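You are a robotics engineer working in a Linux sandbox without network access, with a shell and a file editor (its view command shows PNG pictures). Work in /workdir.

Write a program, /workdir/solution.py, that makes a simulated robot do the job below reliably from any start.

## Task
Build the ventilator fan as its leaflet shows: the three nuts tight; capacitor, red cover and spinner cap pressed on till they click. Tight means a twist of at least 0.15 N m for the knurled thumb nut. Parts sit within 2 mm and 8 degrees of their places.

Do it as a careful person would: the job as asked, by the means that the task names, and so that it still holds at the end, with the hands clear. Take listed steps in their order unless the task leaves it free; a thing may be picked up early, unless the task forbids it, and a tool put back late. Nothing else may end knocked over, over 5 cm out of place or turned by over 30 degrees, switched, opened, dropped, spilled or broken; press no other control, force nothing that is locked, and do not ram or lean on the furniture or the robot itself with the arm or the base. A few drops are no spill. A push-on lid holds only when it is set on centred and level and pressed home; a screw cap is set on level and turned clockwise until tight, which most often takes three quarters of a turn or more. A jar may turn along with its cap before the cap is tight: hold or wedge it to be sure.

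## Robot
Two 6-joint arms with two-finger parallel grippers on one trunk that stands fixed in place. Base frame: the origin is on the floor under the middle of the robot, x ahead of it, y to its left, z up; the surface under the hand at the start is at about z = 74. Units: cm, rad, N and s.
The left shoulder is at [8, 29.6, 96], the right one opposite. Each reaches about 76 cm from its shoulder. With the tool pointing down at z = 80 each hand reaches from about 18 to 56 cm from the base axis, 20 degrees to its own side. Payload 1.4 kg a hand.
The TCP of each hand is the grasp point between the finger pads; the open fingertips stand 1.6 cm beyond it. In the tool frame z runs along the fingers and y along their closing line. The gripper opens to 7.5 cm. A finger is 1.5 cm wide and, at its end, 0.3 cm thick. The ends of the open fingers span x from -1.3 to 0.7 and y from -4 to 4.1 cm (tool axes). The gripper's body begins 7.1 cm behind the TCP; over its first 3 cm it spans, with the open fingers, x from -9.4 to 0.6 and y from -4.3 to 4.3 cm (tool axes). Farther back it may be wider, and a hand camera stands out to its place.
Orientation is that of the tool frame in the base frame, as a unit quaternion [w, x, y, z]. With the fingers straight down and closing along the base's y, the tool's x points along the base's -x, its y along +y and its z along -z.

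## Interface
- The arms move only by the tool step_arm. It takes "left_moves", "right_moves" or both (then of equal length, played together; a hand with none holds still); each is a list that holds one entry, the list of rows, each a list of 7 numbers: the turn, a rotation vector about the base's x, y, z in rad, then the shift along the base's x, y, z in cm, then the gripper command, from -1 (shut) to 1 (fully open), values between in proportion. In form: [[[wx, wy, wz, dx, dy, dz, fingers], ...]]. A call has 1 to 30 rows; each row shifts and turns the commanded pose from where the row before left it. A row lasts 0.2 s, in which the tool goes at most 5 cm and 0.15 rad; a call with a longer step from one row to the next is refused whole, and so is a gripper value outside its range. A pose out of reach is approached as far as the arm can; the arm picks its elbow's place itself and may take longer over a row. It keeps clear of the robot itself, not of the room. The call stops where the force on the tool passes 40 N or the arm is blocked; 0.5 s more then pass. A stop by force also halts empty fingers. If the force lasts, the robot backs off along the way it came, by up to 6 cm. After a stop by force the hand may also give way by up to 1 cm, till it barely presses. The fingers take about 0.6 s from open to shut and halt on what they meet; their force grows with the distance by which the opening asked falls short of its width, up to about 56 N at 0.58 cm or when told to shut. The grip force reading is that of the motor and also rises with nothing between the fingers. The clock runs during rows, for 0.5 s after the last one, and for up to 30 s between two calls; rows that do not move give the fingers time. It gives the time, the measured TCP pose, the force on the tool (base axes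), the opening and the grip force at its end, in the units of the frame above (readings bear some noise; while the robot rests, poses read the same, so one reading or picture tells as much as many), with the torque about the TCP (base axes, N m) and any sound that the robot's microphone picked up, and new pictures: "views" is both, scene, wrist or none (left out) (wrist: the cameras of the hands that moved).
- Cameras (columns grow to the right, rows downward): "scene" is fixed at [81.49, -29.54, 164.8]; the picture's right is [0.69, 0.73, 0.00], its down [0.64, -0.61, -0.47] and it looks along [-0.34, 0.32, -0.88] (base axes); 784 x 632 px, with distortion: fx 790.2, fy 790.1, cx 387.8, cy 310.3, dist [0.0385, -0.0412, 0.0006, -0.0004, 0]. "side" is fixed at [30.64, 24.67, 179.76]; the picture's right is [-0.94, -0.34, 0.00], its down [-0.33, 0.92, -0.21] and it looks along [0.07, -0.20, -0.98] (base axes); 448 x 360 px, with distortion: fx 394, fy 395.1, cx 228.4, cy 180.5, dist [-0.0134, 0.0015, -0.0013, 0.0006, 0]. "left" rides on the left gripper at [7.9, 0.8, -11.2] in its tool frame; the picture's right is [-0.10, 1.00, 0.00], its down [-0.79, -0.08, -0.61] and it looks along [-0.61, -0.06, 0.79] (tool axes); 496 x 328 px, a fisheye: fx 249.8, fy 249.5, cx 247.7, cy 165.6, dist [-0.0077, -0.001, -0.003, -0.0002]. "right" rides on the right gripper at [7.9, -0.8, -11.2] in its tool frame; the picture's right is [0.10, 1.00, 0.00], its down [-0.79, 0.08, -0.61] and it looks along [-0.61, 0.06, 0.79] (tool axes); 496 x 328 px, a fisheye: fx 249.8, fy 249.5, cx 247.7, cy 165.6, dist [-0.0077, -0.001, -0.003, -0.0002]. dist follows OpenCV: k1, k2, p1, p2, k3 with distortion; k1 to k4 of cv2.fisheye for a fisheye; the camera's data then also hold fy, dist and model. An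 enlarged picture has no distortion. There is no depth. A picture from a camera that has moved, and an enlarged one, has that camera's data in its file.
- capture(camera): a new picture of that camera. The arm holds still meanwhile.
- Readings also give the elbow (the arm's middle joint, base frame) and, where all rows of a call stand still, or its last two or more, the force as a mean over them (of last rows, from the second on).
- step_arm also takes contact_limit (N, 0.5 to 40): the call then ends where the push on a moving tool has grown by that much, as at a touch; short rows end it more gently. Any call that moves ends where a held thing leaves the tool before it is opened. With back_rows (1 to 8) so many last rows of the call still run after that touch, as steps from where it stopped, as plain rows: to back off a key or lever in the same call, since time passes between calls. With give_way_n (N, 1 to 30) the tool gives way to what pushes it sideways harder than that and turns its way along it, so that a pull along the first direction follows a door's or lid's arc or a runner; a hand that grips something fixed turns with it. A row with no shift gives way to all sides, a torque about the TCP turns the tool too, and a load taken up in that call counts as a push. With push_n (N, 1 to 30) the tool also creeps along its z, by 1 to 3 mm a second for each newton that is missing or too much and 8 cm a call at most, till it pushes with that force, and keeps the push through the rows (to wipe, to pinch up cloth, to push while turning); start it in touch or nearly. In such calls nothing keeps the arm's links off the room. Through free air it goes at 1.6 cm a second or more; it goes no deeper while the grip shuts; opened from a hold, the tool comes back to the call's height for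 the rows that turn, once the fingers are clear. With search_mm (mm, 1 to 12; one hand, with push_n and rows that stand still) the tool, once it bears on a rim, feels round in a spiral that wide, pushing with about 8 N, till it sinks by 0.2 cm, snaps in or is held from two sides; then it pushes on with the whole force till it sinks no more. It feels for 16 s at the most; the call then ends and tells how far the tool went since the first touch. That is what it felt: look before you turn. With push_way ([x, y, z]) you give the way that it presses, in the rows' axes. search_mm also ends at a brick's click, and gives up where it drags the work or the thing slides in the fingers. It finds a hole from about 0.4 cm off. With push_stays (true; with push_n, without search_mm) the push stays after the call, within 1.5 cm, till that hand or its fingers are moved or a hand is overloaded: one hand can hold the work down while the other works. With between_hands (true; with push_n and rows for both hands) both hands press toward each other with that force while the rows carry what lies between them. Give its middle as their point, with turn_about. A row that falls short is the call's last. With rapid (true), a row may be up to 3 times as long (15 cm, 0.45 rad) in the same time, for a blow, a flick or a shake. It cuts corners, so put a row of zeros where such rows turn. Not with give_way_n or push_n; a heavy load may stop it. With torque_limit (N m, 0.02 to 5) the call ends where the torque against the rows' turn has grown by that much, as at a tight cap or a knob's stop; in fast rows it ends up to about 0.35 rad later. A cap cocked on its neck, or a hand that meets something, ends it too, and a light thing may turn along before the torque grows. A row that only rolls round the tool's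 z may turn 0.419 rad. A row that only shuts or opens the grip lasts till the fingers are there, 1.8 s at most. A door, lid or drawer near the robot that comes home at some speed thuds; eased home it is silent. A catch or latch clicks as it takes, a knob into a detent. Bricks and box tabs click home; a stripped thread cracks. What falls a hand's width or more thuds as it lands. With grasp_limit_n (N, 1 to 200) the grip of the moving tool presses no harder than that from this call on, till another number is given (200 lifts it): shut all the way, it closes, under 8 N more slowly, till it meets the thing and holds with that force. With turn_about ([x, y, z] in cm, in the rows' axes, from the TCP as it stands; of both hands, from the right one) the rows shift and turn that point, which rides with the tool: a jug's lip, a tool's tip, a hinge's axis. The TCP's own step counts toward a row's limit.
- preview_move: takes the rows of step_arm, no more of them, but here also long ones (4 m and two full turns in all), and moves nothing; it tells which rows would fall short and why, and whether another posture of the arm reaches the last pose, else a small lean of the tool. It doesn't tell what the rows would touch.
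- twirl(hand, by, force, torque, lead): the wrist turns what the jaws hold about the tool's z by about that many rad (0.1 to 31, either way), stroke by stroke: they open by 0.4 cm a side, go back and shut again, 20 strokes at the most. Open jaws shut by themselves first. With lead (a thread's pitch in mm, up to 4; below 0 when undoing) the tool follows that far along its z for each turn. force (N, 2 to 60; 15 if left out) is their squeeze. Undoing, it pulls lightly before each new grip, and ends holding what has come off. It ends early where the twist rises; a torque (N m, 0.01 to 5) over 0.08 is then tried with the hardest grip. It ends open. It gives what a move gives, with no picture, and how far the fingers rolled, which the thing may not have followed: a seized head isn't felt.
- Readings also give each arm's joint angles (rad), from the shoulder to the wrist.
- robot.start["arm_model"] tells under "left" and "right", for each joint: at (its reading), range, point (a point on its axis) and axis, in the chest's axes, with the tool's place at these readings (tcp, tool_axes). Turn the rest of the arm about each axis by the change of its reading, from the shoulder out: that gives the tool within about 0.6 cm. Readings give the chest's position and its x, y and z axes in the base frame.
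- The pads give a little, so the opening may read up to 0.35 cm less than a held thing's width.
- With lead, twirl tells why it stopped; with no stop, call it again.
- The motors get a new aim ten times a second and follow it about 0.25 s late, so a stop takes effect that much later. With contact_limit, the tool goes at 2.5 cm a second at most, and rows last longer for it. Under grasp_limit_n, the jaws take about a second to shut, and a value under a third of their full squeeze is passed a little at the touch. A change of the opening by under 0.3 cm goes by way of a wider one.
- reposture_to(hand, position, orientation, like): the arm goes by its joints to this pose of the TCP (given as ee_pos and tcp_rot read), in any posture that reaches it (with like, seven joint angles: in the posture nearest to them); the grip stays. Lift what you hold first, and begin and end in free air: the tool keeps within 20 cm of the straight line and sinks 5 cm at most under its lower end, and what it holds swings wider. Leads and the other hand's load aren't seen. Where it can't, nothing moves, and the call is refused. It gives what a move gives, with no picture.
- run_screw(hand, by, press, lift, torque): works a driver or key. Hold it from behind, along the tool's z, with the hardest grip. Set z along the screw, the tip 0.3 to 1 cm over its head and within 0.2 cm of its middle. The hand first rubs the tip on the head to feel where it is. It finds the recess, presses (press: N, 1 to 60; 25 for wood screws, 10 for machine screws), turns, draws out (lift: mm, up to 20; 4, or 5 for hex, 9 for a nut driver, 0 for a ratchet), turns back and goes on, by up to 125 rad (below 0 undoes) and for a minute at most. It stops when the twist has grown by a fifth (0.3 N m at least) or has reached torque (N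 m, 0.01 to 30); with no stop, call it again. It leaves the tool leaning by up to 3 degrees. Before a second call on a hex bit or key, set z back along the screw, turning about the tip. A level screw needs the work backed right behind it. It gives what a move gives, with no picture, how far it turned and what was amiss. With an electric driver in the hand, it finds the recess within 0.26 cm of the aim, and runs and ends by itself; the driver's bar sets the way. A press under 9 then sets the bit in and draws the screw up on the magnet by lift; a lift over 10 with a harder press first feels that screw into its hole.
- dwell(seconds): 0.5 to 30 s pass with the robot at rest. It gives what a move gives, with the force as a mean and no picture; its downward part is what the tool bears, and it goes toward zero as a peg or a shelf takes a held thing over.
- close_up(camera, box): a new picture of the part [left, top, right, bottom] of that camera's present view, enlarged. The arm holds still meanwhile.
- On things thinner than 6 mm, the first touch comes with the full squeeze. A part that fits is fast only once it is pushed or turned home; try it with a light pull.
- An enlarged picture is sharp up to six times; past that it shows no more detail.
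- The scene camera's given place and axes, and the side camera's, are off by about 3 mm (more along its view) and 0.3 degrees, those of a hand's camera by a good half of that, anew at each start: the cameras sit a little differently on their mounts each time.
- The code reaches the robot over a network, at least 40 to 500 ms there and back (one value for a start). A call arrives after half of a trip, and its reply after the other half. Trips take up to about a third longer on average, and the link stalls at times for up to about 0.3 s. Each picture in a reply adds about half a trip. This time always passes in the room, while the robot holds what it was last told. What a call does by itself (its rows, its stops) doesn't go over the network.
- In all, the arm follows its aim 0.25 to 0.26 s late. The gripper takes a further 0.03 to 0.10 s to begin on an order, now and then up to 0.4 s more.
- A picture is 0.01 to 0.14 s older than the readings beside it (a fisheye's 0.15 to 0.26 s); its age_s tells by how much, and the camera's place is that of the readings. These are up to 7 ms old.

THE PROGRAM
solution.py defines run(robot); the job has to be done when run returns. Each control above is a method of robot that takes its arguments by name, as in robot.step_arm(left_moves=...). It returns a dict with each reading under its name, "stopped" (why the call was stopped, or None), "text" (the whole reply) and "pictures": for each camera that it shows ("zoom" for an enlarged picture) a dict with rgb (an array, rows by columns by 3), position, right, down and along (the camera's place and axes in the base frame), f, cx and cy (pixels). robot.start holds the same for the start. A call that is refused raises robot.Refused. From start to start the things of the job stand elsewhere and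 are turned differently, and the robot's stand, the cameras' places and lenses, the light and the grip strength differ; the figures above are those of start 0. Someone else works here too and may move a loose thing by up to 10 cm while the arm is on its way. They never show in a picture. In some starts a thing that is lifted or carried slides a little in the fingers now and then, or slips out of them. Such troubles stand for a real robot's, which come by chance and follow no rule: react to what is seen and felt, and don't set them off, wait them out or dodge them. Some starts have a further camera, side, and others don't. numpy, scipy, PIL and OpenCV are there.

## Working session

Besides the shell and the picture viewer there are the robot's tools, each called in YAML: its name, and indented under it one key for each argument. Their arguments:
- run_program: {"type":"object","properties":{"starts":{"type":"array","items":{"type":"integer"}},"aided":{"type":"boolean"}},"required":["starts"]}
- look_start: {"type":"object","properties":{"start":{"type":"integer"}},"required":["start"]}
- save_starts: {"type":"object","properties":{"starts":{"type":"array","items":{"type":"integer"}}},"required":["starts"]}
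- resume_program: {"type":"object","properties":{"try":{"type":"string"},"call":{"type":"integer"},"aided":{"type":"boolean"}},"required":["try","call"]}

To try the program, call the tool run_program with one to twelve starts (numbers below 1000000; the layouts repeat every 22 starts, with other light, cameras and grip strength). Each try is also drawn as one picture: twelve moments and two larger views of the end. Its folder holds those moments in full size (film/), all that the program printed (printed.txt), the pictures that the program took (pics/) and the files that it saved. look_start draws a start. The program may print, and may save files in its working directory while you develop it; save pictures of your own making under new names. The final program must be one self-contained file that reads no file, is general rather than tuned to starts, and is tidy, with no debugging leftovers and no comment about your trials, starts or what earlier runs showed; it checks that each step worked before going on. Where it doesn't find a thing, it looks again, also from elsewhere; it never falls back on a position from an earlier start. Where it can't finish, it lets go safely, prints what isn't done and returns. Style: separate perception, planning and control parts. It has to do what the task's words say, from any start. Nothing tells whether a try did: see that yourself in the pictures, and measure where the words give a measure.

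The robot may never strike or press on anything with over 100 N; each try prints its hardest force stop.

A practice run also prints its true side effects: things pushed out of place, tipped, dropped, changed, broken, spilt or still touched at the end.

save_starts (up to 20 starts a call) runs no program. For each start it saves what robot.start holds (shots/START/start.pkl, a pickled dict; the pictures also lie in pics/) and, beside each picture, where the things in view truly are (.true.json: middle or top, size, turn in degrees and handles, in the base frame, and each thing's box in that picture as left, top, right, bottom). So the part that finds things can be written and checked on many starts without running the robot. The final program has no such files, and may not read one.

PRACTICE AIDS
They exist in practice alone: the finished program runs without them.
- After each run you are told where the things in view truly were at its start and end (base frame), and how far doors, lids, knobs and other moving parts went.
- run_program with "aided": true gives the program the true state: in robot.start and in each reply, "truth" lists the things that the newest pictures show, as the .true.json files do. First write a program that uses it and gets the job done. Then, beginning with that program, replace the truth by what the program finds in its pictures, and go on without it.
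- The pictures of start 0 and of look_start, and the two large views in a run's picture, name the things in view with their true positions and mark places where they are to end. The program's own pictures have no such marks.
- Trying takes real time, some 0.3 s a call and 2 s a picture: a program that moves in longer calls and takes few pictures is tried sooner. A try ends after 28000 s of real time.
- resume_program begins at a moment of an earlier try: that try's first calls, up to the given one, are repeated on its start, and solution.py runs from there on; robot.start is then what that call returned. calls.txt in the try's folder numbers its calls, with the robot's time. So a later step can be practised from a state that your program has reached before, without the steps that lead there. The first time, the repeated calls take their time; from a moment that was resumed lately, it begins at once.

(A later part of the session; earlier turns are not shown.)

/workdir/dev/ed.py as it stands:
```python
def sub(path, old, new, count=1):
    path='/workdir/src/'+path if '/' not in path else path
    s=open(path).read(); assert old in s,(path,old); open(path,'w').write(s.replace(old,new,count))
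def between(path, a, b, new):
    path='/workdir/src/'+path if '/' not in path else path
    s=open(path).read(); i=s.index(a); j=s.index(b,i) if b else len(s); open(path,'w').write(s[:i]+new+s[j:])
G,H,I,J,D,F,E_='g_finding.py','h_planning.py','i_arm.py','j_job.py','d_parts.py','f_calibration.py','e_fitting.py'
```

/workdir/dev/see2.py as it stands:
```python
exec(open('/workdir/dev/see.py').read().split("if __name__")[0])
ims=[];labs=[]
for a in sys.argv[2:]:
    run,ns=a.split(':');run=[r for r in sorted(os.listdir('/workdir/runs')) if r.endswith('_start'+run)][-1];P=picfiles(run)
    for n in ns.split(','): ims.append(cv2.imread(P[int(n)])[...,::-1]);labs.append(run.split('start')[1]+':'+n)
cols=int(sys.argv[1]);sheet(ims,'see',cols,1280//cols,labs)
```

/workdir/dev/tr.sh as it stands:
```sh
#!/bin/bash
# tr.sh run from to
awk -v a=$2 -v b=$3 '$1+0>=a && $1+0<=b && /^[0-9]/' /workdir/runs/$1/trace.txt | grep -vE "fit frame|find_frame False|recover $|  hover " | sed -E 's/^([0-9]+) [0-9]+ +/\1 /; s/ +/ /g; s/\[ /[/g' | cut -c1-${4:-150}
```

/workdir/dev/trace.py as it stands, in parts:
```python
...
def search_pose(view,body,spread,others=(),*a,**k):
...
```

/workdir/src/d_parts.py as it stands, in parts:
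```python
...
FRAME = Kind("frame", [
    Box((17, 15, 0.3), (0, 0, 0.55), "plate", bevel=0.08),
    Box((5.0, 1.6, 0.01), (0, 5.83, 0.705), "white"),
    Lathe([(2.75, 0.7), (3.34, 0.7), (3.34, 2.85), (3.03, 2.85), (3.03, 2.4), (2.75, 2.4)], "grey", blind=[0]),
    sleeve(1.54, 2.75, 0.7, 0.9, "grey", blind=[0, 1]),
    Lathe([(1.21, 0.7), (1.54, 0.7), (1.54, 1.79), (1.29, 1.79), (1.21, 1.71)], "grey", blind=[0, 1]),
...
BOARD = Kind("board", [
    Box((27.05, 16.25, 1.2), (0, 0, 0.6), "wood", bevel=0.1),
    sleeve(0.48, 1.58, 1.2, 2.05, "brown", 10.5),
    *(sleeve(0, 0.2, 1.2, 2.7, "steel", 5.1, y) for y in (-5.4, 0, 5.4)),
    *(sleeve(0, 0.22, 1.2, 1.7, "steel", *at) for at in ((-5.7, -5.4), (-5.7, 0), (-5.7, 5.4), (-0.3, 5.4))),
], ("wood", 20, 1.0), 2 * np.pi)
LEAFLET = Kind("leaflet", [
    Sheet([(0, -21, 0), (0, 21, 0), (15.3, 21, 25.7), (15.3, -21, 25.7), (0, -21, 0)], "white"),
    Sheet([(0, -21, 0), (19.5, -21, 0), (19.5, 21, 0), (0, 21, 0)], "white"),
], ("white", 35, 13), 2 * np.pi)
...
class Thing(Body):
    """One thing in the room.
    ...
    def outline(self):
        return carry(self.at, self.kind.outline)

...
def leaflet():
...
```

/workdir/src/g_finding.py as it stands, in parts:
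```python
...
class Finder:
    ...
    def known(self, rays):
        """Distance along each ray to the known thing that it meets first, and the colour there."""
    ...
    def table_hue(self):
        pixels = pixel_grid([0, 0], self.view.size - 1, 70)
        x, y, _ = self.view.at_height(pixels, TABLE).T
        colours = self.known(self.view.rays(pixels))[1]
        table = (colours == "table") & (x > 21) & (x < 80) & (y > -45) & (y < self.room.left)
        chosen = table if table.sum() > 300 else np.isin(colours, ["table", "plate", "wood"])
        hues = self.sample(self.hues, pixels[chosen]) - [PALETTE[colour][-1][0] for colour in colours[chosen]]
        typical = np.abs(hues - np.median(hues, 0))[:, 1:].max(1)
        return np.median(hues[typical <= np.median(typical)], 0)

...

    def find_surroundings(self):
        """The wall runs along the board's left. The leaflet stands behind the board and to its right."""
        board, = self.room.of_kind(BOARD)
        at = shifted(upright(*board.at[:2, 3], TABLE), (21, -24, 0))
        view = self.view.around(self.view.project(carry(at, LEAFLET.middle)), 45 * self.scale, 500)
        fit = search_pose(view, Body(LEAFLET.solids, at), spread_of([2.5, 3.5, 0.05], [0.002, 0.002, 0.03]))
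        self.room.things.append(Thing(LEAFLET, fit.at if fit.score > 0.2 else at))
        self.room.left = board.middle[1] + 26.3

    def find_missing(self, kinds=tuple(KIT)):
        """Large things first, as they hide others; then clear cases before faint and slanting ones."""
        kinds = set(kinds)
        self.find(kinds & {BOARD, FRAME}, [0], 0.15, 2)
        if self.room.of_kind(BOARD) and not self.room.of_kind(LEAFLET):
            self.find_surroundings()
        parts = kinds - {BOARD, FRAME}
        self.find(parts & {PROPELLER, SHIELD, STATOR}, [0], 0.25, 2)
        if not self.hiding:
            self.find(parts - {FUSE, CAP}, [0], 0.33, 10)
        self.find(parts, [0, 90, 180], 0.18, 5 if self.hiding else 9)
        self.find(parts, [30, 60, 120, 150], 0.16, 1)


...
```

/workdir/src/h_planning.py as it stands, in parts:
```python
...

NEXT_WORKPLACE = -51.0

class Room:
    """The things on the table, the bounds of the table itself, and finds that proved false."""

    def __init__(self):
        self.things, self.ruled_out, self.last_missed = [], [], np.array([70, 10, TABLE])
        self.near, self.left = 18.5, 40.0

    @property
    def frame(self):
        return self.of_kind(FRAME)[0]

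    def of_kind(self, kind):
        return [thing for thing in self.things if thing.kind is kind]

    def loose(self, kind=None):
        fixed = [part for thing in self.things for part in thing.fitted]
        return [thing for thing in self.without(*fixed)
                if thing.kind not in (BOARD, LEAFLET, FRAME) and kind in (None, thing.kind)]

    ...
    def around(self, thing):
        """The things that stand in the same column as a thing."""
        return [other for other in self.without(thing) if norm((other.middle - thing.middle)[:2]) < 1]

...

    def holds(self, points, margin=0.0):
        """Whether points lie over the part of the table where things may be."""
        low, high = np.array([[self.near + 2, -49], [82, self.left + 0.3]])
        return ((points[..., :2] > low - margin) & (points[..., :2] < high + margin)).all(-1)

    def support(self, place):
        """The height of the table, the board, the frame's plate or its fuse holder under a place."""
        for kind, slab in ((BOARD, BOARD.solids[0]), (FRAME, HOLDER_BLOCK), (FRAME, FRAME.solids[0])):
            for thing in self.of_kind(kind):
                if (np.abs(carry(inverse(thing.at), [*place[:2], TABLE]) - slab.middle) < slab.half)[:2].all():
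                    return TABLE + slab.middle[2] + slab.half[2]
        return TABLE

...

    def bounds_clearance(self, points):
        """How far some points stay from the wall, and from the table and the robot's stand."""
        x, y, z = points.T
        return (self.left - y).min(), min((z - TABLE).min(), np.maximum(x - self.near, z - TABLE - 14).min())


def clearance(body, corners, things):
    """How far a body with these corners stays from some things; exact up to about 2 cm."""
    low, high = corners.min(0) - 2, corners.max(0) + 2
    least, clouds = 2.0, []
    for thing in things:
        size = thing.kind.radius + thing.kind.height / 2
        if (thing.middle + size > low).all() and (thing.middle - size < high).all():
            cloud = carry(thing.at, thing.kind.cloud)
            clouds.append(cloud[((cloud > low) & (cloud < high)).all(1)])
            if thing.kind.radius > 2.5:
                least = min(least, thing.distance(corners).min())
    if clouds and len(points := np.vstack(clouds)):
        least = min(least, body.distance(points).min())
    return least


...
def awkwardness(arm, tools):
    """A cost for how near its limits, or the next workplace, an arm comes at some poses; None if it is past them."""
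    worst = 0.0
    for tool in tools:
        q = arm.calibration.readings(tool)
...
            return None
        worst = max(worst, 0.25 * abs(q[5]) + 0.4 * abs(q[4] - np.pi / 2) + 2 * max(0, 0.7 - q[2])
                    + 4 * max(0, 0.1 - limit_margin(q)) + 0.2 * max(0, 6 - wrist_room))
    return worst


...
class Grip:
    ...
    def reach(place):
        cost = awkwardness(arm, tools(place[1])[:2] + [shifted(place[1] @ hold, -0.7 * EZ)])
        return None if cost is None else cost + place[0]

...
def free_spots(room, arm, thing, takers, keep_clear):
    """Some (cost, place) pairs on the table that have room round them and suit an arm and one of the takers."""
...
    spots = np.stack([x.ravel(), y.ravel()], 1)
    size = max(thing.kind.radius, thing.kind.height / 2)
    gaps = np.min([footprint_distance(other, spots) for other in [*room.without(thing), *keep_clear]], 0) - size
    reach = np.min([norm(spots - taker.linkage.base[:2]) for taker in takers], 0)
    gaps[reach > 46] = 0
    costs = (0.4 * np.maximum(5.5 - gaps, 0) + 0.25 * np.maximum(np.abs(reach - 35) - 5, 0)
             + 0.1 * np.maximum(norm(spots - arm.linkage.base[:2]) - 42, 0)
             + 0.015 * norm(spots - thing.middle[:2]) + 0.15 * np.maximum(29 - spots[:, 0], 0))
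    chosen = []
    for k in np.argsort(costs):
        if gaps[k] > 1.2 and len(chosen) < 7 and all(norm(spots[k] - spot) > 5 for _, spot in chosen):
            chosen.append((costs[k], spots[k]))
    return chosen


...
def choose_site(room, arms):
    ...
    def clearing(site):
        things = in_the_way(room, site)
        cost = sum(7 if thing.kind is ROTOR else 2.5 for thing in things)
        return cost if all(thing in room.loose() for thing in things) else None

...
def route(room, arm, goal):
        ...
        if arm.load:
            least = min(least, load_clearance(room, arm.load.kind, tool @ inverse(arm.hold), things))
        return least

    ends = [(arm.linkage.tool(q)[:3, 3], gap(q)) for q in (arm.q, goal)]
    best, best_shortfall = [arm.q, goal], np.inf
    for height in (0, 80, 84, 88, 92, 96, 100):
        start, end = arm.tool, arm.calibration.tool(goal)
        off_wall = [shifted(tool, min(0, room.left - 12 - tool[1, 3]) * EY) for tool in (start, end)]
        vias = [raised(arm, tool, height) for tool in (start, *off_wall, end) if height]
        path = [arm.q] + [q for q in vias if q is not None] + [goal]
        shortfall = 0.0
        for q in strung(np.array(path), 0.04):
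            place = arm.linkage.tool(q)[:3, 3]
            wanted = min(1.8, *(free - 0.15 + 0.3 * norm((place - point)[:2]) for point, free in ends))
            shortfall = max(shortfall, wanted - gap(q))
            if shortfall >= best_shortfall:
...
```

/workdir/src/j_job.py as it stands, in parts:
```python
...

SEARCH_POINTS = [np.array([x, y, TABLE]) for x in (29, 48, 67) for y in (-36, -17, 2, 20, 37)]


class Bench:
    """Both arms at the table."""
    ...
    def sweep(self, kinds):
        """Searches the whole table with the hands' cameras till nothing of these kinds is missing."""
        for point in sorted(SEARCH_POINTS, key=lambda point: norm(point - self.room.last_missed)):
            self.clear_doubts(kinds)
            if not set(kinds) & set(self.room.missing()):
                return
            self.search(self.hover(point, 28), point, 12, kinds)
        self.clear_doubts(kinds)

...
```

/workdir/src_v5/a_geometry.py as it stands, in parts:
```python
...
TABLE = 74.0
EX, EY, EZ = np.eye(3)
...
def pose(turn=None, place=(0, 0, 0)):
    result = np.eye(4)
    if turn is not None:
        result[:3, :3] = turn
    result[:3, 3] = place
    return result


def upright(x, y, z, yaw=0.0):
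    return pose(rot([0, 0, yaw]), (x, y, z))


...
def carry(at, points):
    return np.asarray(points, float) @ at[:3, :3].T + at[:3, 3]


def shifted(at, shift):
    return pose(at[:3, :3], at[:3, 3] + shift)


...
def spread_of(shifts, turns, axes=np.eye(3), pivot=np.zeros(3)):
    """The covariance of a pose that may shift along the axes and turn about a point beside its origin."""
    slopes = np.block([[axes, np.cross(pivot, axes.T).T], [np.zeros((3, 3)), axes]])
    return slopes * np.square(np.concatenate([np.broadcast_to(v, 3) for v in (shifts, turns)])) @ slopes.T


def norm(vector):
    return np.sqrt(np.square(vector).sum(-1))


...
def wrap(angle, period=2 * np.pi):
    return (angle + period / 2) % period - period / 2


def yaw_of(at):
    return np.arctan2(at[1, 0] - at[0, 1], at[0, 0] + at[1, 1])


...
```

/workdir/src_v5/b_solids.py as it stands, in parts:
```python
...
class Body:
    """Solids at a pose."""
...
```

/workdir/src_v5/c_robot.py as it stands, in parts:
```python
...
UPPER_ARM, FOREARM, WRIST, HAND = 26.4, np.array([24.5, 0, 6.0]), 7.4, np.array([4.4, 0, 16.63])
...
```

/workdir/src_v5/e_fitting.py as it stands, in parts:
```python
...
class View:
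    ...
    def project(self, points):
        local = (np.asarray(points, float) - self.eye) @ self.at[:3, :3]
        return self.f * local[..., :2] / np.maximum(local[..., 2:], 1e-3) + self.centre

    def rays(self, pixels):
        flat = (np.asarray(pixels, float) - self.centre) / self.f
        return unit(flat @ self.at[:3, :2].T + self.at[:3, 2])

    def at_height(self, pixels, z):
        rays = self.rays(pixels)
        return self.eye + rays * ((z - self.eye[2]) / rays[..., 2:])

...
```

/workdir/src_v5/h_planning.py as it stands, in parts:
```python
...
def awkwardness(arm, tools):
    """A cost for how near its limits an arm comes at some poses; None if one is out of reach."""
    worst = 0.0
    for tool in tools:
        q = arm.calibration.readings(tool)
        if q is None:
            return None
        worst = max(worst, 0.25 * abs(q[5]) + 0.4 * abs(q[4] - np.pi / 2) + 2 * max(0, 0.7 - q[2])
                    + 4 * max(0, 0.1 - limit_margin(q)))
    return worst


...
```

View /workdir/v/a.jpg

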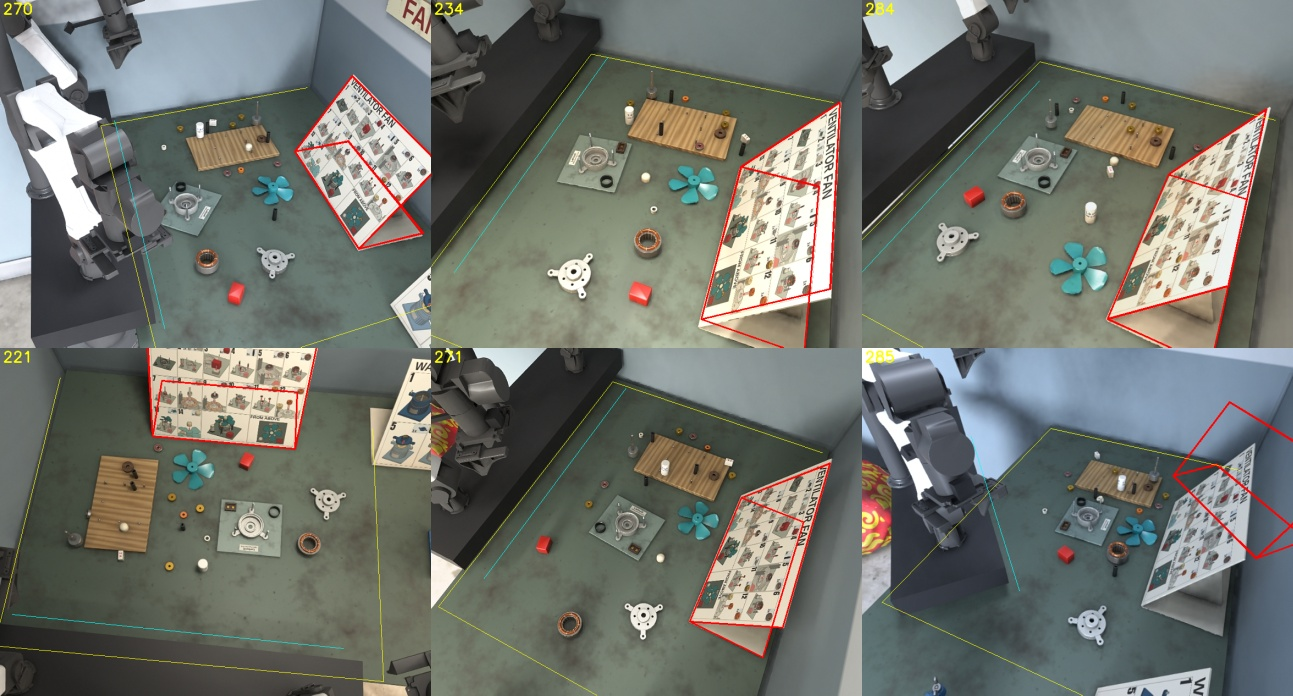

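```bash
cd /workdir && export OPENBLAS_NUM_THREADS=1 && python - <<'E'
exec(open('dev/ed.py').read())
sub(H,'''        wrist_room = carry(tool, -HAND)[1] - NEXT_WORKPLACE
        if q is None or wrist_room < 0:''','''        if q is None:''')
sub(H,''' + 0.2 * max(0, 6 - wrist_room))''',''')''')
sub(H,'''    """A cost for how near its limits, or the next workplace, an arm comes at some poses; None if it is past them."""''','''    """A cost for how near its limits an arm comes at some poses; None if one is out of reach."""''')
between(H,'''NEXT_WORKPLACE = -51.0''','''    @property
    def frame(self):''','''# In the table's axes, from the board: the wall, the next workplace, and the corners of the part with things on it.
WALL, NEIGHBOUR, SPREAD = 26.3, -71.0, np.array([(-38, -66), (30, 26.6)])


def off_stand(points):
    """How far points lie ahead of the robot's stand or beside it."""
    return np.maximum(points[..., 0] - 18.5, np.abs(points[..., 1]) - 43)


class Room:
    """The things on the table, and finds that proved false. workplace has the table's axes and the board's place."""

    def __init__(self):
        self.things, self.ruled_out = [], []
        self.workplace, self.last_missed = upright(52, 14, TABLE), None

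''')
between(H,'''    def holds(self''','''    def support(''','''    def local(self, points):
        """Where points lie in the workplace."""
        return (points - self.workplace[:3, 3]) @ self.workplace[:3, :2]

    def holds(self, points, margin=0.0):
        """Whether points lie over the part of the table where things may be."""
        local = self.local(points)
        inside = ((local > SPREAD[0] - margin) & (local < SPREAD[1] + margin)).all(-1)
        return (inside if self.of_kind(BOARD) else norm(points[..., :2]) < 85) & (off_stand(points) > 2 - margin)

    def search_points(self):
        """Points that cover the workplace, beginning where a thing was last missed or else beside the leaflet."""
        points = carry(self.workplace, [(x, y, 0) for x in (-23, -4, 15) for y in (-55, -36, -17, 1, 18)])
        first = carry(self.workplace, (20, -4, 0)) if self.last_missed is None else self.last_missed
        return sorted(points[self.holds(points, 5)], key=lambda point: norm(point - first))

''')
between(H,'''    def bounds_clearance(''','''def clearance(''','''    def bounds_clearance(self, points):
        """How far some points stay from the workplace's sides, and from the table and the robot's stand."""
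        across, height = self.local(points)[:, 1], points[:, 2] - TABLE
        return (min(WALL - across.max(), across.min() - NEIGHBOUR),
                min(height.min(), np.maximum(off_stand(points), height - 14).min()))


''')
sub(H,'''    x, y = np.meshgrid(np.arange(room.near + 6, 50, 1.5), np.arange(-39.5, room.left - 7, 1.5))
    spots = np.stack([x.ravel(), y.ravel()], 1)
''','''    spots = np.array([(x, y, TABLE) for x in np.arange(24.5, 50, 1.5) for y in np.arange(-50, 50, 1.5)])
    spots = spots[room.holds(spots) & (np.abs(room.local(spots) - SPREAD[:, None]) > 7.2).all((0, 2)), :2]
''')
sub(H,'''        off_wall = [shifted(tool, min(0, room.left - 12 - tool[1, 3]) * EY) for tool in (start, end)]''',
'''        off_wall = [shifted(tool, min(0, WALL - 12 - room.local(tool[:3, 3])[1]) * room.workplace[:3, 1])
                    for tool in (start, end)]''')
sub(H,'''        return cost if all(thing in room.loose() for thing in things) else None''','''        free = all(thing in room.loose() for thing in things) and room.holds(Thing(FRAME, site).outline(), 3).all()
        return cost if free else None''')
sub(G,'''        x, y, _ = self.view.at_height(pixels, TABLE).T
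        colours = self.known(self.view.rays(pixels))[1]
        table = (colours == "table") & (x > 21) & (x < 80) & (y > -45) & (y < self.room.left)
''','''        places, colours = self.view.at_height(pixels, TABLE), self.known(self.view.rays(pixels))[1]
        table = (colours == "table") & self.room.holds(places) & (self.room.local(places)[:, 1] < WALL)
''')
between(G,'''    def find_surroundings(''','''    def find_missing(''','''    def find_surroundings(self):
        """The leaflet stands behind the board and to its right, square to the table."""
        board, = self.room.of_kind(BOARD)
        at = upright(*board.at[:2, 3], TABLE, wrap(yaw_of(board.at), np.pi)) @ pose(None, (20, -25, 0))
        view = self.view.around(self.view.project(carry(at, LEAFLET.middle)), 45 * self.scale, 500)
        fit = search_pose(view, Body(LEAFLET.solids, at), spread_of([2.5, 3.5, 0.05], [0.002, 0.002, 0.03], at[:3, :3]))
        at = fit.at if fit.score > 0.2 else at
        self.room.things.append(Thing(LEAFLET, at))
        self.room.workplace = upright(*board.at[:2, 3], TABLE, yaw_of(at))

''')
sub(J,'''SEARCH_POINTS = [np.array([x, y, TABLE]) for x in (29, 48, 67) for y in (-36, -17, 2, 20, 37)]


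''','')
sub(J,'''        for point in sorted(SEARCH_POINTS, key=lambda point: norm(point - self.room.last_missed)):''','''        for point in self.room.search_points():''')
E
grep -n "room.left\|room.near\|self.left\|self.near\b" src/*.py dev/*.py | cut -c1-90; sed -n '/^def wrap/,/^$/p;/^def spread_of/,/^$/p' src/a_geometry.py
dev/tr.sh 018_start272 975 1008 130 | head -30; grep -n "fit frame" runs/018_start272/trace.txt | tail -14 | cut -c1-110
```

```text
src/g_finding.py:184:        others = [body for body in self.room.things if self.near(body
dev/exp2.py:9:    job=Job(robot);job.room.left=60;log=[]
dev/mock.py:38:        if not job.room.things: job.room.things=layout(k);job.room.left=job
dev/plan1.py:3:    R=Mock(k);job=Job(R);R.job=job;job.room.things=layout(k);job.room.left=
dev/st.py:15:    cv2.line(im,(0,int((52-room.left)*s)),(70*s,int((52-room.left)*s)),(0,150
def spread_of(shifts, turns, axes=np.eye(3), pivot=np.zeros(3)):
    """The covariance of a pose that may shift along the axes and turn about a point beside its origin."""
    slopes = np.block([[axes, np.cross(pivot, axes.T).T], [np.zeros((3, 3)), axes]])
    return slopes * np.square(np.concatenate([np.broadcast_to(v, 3) for v in (shifts, turns)])) @ slopes.T

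def wrap(angle, period=2 * np.pi):
    return (angle + period / 2) % period - period / 2

976 SETBACK the frame is not where it was
976 find_frame True
987 look_over
990 fit capacitor s0.51 sh0.77 d [-0.01 -0.01 -0.04] [0.3 0.1 0. ] chi0
990 misfit -> -0.04 0.01
993 fit red cover s0.56 sh1.00 d [-0.01 -0.01 -0.1 ] [-0.7 0.8 0. ] chi0
993 misfit -> -0.10 0.02
996 SETBACK the frame is not where it was
996 find_frame True
823:1007 1626   fit frame s0.15 sh1.00 d [-0.6   0.23 -0.  ] [-0.  -0.  -1.1] chi0
824:1007 1626   fit frame s0.16 sh1.00 d [ 0.11  0.64 -0.  ] [ 0. -0.  0.] chi0
825:1007 1626   fit frame s0.24 sh1.00 d [0.05 0.19 0.  ] [ 0.  -0.   3.3] chi2
826:1007 1626   fit frame s0.28 sh1.00 d [-0.07  0.18  0.  ] [ 0.   0.  -0.3] chi0
827:1007 1626   fit frame s0.19 sh1.00 d [ 0.1   0.21 -0.  ] [-0.  0. -2.] chi1
828:1007 1626   fit frame s0.15 sh1.00 d [ 0.57 -0.27  0.  ] [-0.   0.   0.2] chi0
829:1007 1626   fit frame s0.13 sh1.00 d [-0.04  0.18  0.  ] [-0.  -0.   0.3] chi0
830:1007 1626   fit frame s0.12 sh1.00 d [-0.12  0.38  0.  ] [-0.   0.  -0.3] chi0
831:1007 1626   fit frame s0.10 sh1.00 d [-8.11  3.56  0.  ] [-0.  -0.  -0.1] chi3
832:1007 1626   fit frame s0.11 sh1.00 d [-8.33  3.29  0.  ] [-0.  -0.  -0.8] chi3
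833:1007 1626   fit frame s0.10 sh1.00 d [0.33 5.61 0.  ] [ 0.   0.  -0.1] chi1
834:1007 1626   fit frame s0.11 sh1.00 d [-7.98  3.17  0.  ] [-0.   0.  -0.2] chi3
835:1007 1626   fit frame s0.11 sh1.00 d [-7.91  3.11  0.  ] [ 0.   0.  -0.1] chi3
836:1007 1626   fit frame s0.11 sh1.00 d [-1.94 -4.43 -0.  ] [-0.   0.  -0.2] chi1
```

```bash
cd /workdir && export OPENBLAS_NUM_THREADS=1 && for k in 272 280 282 268 270 271 273 284; do echo == $k; awk '/look_over/{c++} c==1' runs/018_start$k/trace.txt | grep -E "fit |SETB" | head -9 | sed -E 's/ +/ /g' | cut -c1-90 | tail -4; done; python dev/see2.py 4 272:995,996 280:$(grep -m1 "SETBACK the frame" runs/018_start280/trace.txt | cut -d' ' -f1) 282:$(grep -m1 "SETBACK the frame" runs/018_start282/trace.txt | cut -d' ' -f1) >/dev/null
```

```text
== 272
893 1524 misfit -> -0.07 0.01
895 1527 fit frame s0.48 sh0.12 d [-0.15 0.18 -0.01] [ 0. -0. 0.1] chi1
896 1527 fit frame s0.48 sh0.13 d [-0.15 0.18 -0.01] [ 0. -0. 0.1] chi0
896 1527 SETBACK the frame is not where it was
== 280
827 1288 fit frame s0.10 sh1.00 d [-0.58 0.03 0. ] [-0. 0. -0.4] chi0
827 1288 fit frame s0.11 sh1.00 d [2.04 6. 0. ] [-0. 0. 0.2] chi2
827 1288 fit frame s0.12 sh1.00 d [ 3.28 4.61 -0. ] [-0. -0. -0.] chi1
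827 1288 fit frame s0.12 sh1.00 d [3. 4.55 0. ] [ 0. 0. -0.] chi1
== 282
970 1772 misfit -> -0.07 0.01
972 1776 fit frame s0.57 sh0.12 d [-0.04 0.19 -0.01] [-0. -0. 0.1] chi1
973 1776 fit frame s0.56 sh0.14 d [-0.04 0.19 -0.01] [-0. -0. 0.1] chi0
973 1776 SETBACK the frame is not where it was
== 268
937 1803 fit frame s0.11 sh1.00 d [5.35 3.91 0. ] [-0. -0. -0.1] chi2
937 1803 fit frame s0.11 sh1.00 d [5.83 1.1 0. ] [ 0. 0. -1.3] chi2
937 1803 fit frame s0.12 sh1.00 d [ 4.78 1.13 -0. ] [-0. -0. -0.] chi1
937 1803 fit frame s0.12 sh1.00 d [ 4.01 1.16 -0. ] [-0. 0. -0.1] chi1
== 270
893 1562 misfit -> -0.16 0.02
895 1565 fit frame s0.48 sh0.14 d [ 0.01 0.09 -0.02] [ 0. -0. -0.] chi0
896 1565 fit frame s0.49 sh0.15 d [ 0.01 0.08 -0.01] [ 0. -0. -0.] chi0
897 1565 fit propeller s0.43 sh0.87 d [-0.05 0.02 -0.09] [ 0.2 -0.5 0.7] chi1
== 271
878 1310 misfit -> -0.08 0.01
880 1312 fit frame s0.52 sh0.13 d [-0.05 0.07 -0.01] [ 0. 0. -0.1] chi0
881 1312 fit frame s0.53 sh0.15 d [-0.04 0.07 -0.01] [ 0. 0. -0.] chi0
882 1312 fit propeller s0.44 sh0.88 d [ 0.03 -0.06 -0.02] [ 0.2 -0.3 0.2] chi1
== 273
886 1627 misfit -> -0.14 0.03
888 1630 fit frame s0.46 sh0.14 d [-0.03 0.06 -0.02] [-0. 0. -0.1] chi0
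889 1630 fit frame s0.47 sh0.16 d [-0.05 0.04 -0.02] [ 0. 0. -0.] chi0
890 1630 fit propeller s0.44 sh0.87 d [ 0.02 -0.04 -0.04] [ 0.2 -0.8 0.1] chi0
== 284
1078 1596 misfit -> -0.05 0.00
1081 1604 fit frame s0.53 sh0.22 d [ 0.13 -0.22 -0.02] [-0. 0. 0.] chi1
1082 1604 fit propeller s0.44 sh0.87 d [ 0.05 -0.05 -0.01] [-0.3 -0.8 0.2] chi1
1082 1604 misfit -> -0.01 0.01
```

View /workdir/v/see.jpg

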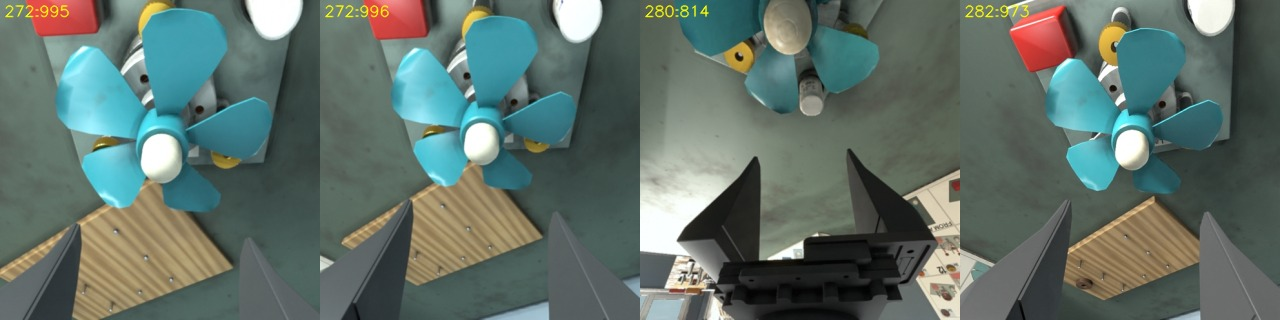

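```bash
cd /workdir && export OPENBLAS_NUM_THREADS=1 && n=$(grep -m1 "SETBACK the spinner cap is not in" runs/018_start266/trace.txt | cut -d' ' -f1); echo $n; a=$(grep "DONE collar" runs/018_start266/trace.txt | cut -d' ' -f1); dev/tr.sh 018_start266 $a $n 120 | grep -v "fit frame" | cut -c1-110 | tail -75
```

```text
1066
915 fit propeller s0.54 sh0.96 d [-0.02 -0.09 0. ] [-0. -0. 0.] chi0
918 close_in 3 [0.06 0. 0.01] 0.2
921 fit propeller s0.50 sh0.86 d [-0.02 -0.03 -0. ] [-0.1 -0.1 -0.1] chi0
921 fit propeller s0.51 sh0.85 d [-0.03 -0.04 0. ] [-0.1 0. 3.9] chi1
921 fit propeller s0.50 sh0.86 d [-0.02 -0.03 -0. ] [-0.2 -0.1 -4. ] chi1
921 held w2.86 [-0.03 0. -0.01 0. 0. 0. ]
921 set_in Fitting R propeller[45.3 -24.6 75.2] cost 0.0 tilt0 w3.0 o4.6
922 pass_gate 2.83 0.00
923 fit propeller s0.50 sh0.81 d [-0. -0.02 0. ] [-0.1 -0. -0. ] chi0
923 fit propeller s0.50 sh0.81 d [-0.01 -0.03 0. ] [-0.1 0. 3.9] chi1
923 fit propeller s0.50 sh0.81 d [-0. -0.02 0. ] [-0.1 0. -4. ] chi1
925 fit rotor s0.00 sh0.00 d [0. 0. 0.] [0. 0. 0.] chi0
931 close_in 6 [0.09 0.03 -0.03] 0.4
932 wiggle 6
933 wiggle 9
936 lower 0.00 -> True
936 h 0.09 F [2.1, 1.9, 3.2]
936 let_go R
940 fit propeller s0.48 sh0.93 d [0.04 -0.06 0.02] [0. -0.6 0.2] chi1
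940 misfit -> 0.02 0.01
940 secure -> True
940 DONE propeller cpu 93
940 fit
940 take Errand L cap[63.6 6.6 74. ] cost 1.6 tilt35 w2.2 o3.8
943 fit spinner cap s0.44 sh1.00 d [0.2 -0.2 -0.08] [-0. 0. 0.] chi1
949 close_in 5 [-0.19 -0.13 -0.11] 0.4
953 fit spinner cap s0.25 sh0.76 d [0.07 -0. 0.11] [0.2 -0.3 -0.3] chi3
953 fit spinner cap s0.24 sh0.74 d [0.35 -0.1 0.05] [-5.3 -15.8 -0.3] chi6
953 held w2.04 [0.07 -0.03 -0.03 -0. 0. 0. ]
953 put_down L [44. 37. 74.]
955 fit spinner cap s0.33 sh0.76 d [-0. 0.01 -0.01] [0. 0.1 -0.2] chi1
955 fit spinner cap s0.33 sh0.76 d [0. 0.01 -0.01] [0.1 0.1 -0.1] chi0
957 close_in 2 [-0.01 -0.01 -0.02] 0.3
958 let_go L
961 fit spinner cap s0.52 sh1.00 d [0.47 0.04 0.03] [0.2 0.1 -0. ] chi2
961 take Fitting L cap[44.4 37. 74. ] cost 1.4 tilt0 w2.2 o3.8
963 fit spinner cap s0.71 sh1.00 d [-0.06 0.01 -0.03] [0.3 -0.2 -0. ] chi0
968 close_in 5 [-0.02 -0.03 0.14] 0.3
971 fit spinner cap s0.47 sh0.63 d [0.08 0.01 0.04] [0.1 -0.1 0. ] chi0
971 held w2.07 [-0.05 0.02 -0.18 0. 0. -0.01]
971 set_in Fitting L cap[44.2 37. 75.4] cost 1.4 tilt0 w2.2 o3.8
972 pass_gate 0.63 0.00
973 fit spinner cap s0.59 sh0.63 d [0.01 -0.01 -0.01] [-0.5 -0.3 0. ] chi0
975 fit rotor s0.34 sh0.11 d [0.01 -0. 0.01] [0.1 0.6 -0. ] chi2
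981 close_in 6 [0. -0. 0.34] 0.1
982 lower 0.18 -> True
982 h 0.09 F [9.2, -10.9, 3.8]
982 push 14 2.40
983 !! step_arm None heard: snap
984 z 86.18 F [-2.4, 3.9, 6.6]
984 press_in -> True
984 let_go L
986 unload 2 F [-3.7, 5.9, 2.8]
988 !! step_arm None heard: pop
990 fit spinner cap s0.07 sh0.92 d [-0.44 -0.29 -0.06] [-2.6 3.7 0.1] chi32
993 SETBACK the frame is not where it was
993 find_frame True
1005 fit
1009 fit spinner cap s0.09 sh0.83 d [0.64 0.52 -0.21] [3.6 -4.4 -0.3] chi86
1012 SETBACK the frame is not where it was
1012 find_frame True
1024 fit
1028 fit spinner cap s0.08 sh0.85 d [0.62 0.52 -0.1 ] [3.6 -4.3 -0.2] chi81
1031 SETBACK the frame is not where it was
1031 find_frame True
1043 fit
1047 fit spinner cap s0.09 sh0.84 d [0.64 0.51 -0.16] [3.7 -4.6 -0.3] chi82
1051 fit spinner cap s0.11 sh1.00 d [0.11 0.55 0.39] [4. -1. -0.2] chi40
1054 fit spinner cap s0.13 sh1.00 d [0.72 -0.03 0.32] [0.1 -4.3 -0.3] chi68
1054 misfit -> None
1054 secure -> False
1054 survey
1066 room leaflet[74.2 -2.1 74. ] cap[44.9 -4.2 75.1] T90? missing []
1066 SETBACK the spinner cap is not in its place
1066 fit
```

```bash
cd /workdir && wc -l src/* && ls dev runs | head -120
```

```text
   114 src/a_geometry.py
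   201 src/b_solids.py
    86 src/c_robot.py
   193 src/d_parts.py
   186 src/e_fitting.py
   199 src/f_calibration.py
   268 src/g_finding.py
   761 src/h_planning.py
   221 src/i_arm.py
   634 src/j_job.py
  2863 total
dev:
D.pkl
__pycache__
bundle.py
calib.pkl
calls.py
cases.pkl
colours.pkl
data.py
ed.py
exp.py
exp2.py
found0.pkl
found1.pkl
found10.pkl
found11.pkl
found12.pkl
found13.pkl
found14.pkl
found15.pkl
found16.pkl
found17.pkl
found18.pkl
found19.pkl
found2.pkl
found220.pkl
found221.pkl
found222.pkl
found223.pkl
found224.pkl
found225.pkl
found230.pkl
found231.pkl
found232.pkl
found233.pkl
found234.pkl
found239.pkl
found3.pkl
found4.pkl
found5.pkl
found6.pkl
found7.pkl
found8.pkl
found9.pkl
heldstat.py
hues.py
kin.py
lib.py
meas.py
mock.py
mock2.py
mos0.pkl
mos0.png
mos1.pkl
mos1.png
mos10.pkl
mos10.png
mos11.pkl
mos11.png
mos110.pkl
mos110.png
mos114.pkl
mos114.png
mos115.pkl
mos115.png
mos116.pkl
mos116.png
mos117.pkl
mos117.png
mos118.pkl
mos118.png
mos119.pkl
mos119.png
mos12.pkl
mos12.png
mos121.pkl
mos121.png
mos122.pkl
mos122.png
mos123.pkl
mos123.png
mos125.pkl
mos125.png
mos128.pkl
mos128.png
mos13.pkl
mos13.png
mos14.pkl
mos14.png
mos15.pkl
mos15.png
mos155.pkl
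mos155.png
mos156.pkl
mos156.png
mos157.pkl
mos157.png
mos16.pkl
mos16.png
mos164.pkl
mos164.png
mos165.pkl
mos165.png
mos166.pkl
mos166.png
mos167.pkl
mos167.png
mos168.pkl
mos168.png
mos169.pkl
mos169.png
mos17.pkl
mos17.png
mos171.pkl
mos171.png
mos172.pkl
mos172.png
mos173.pkl
mos173.png
mos18.pkl
```

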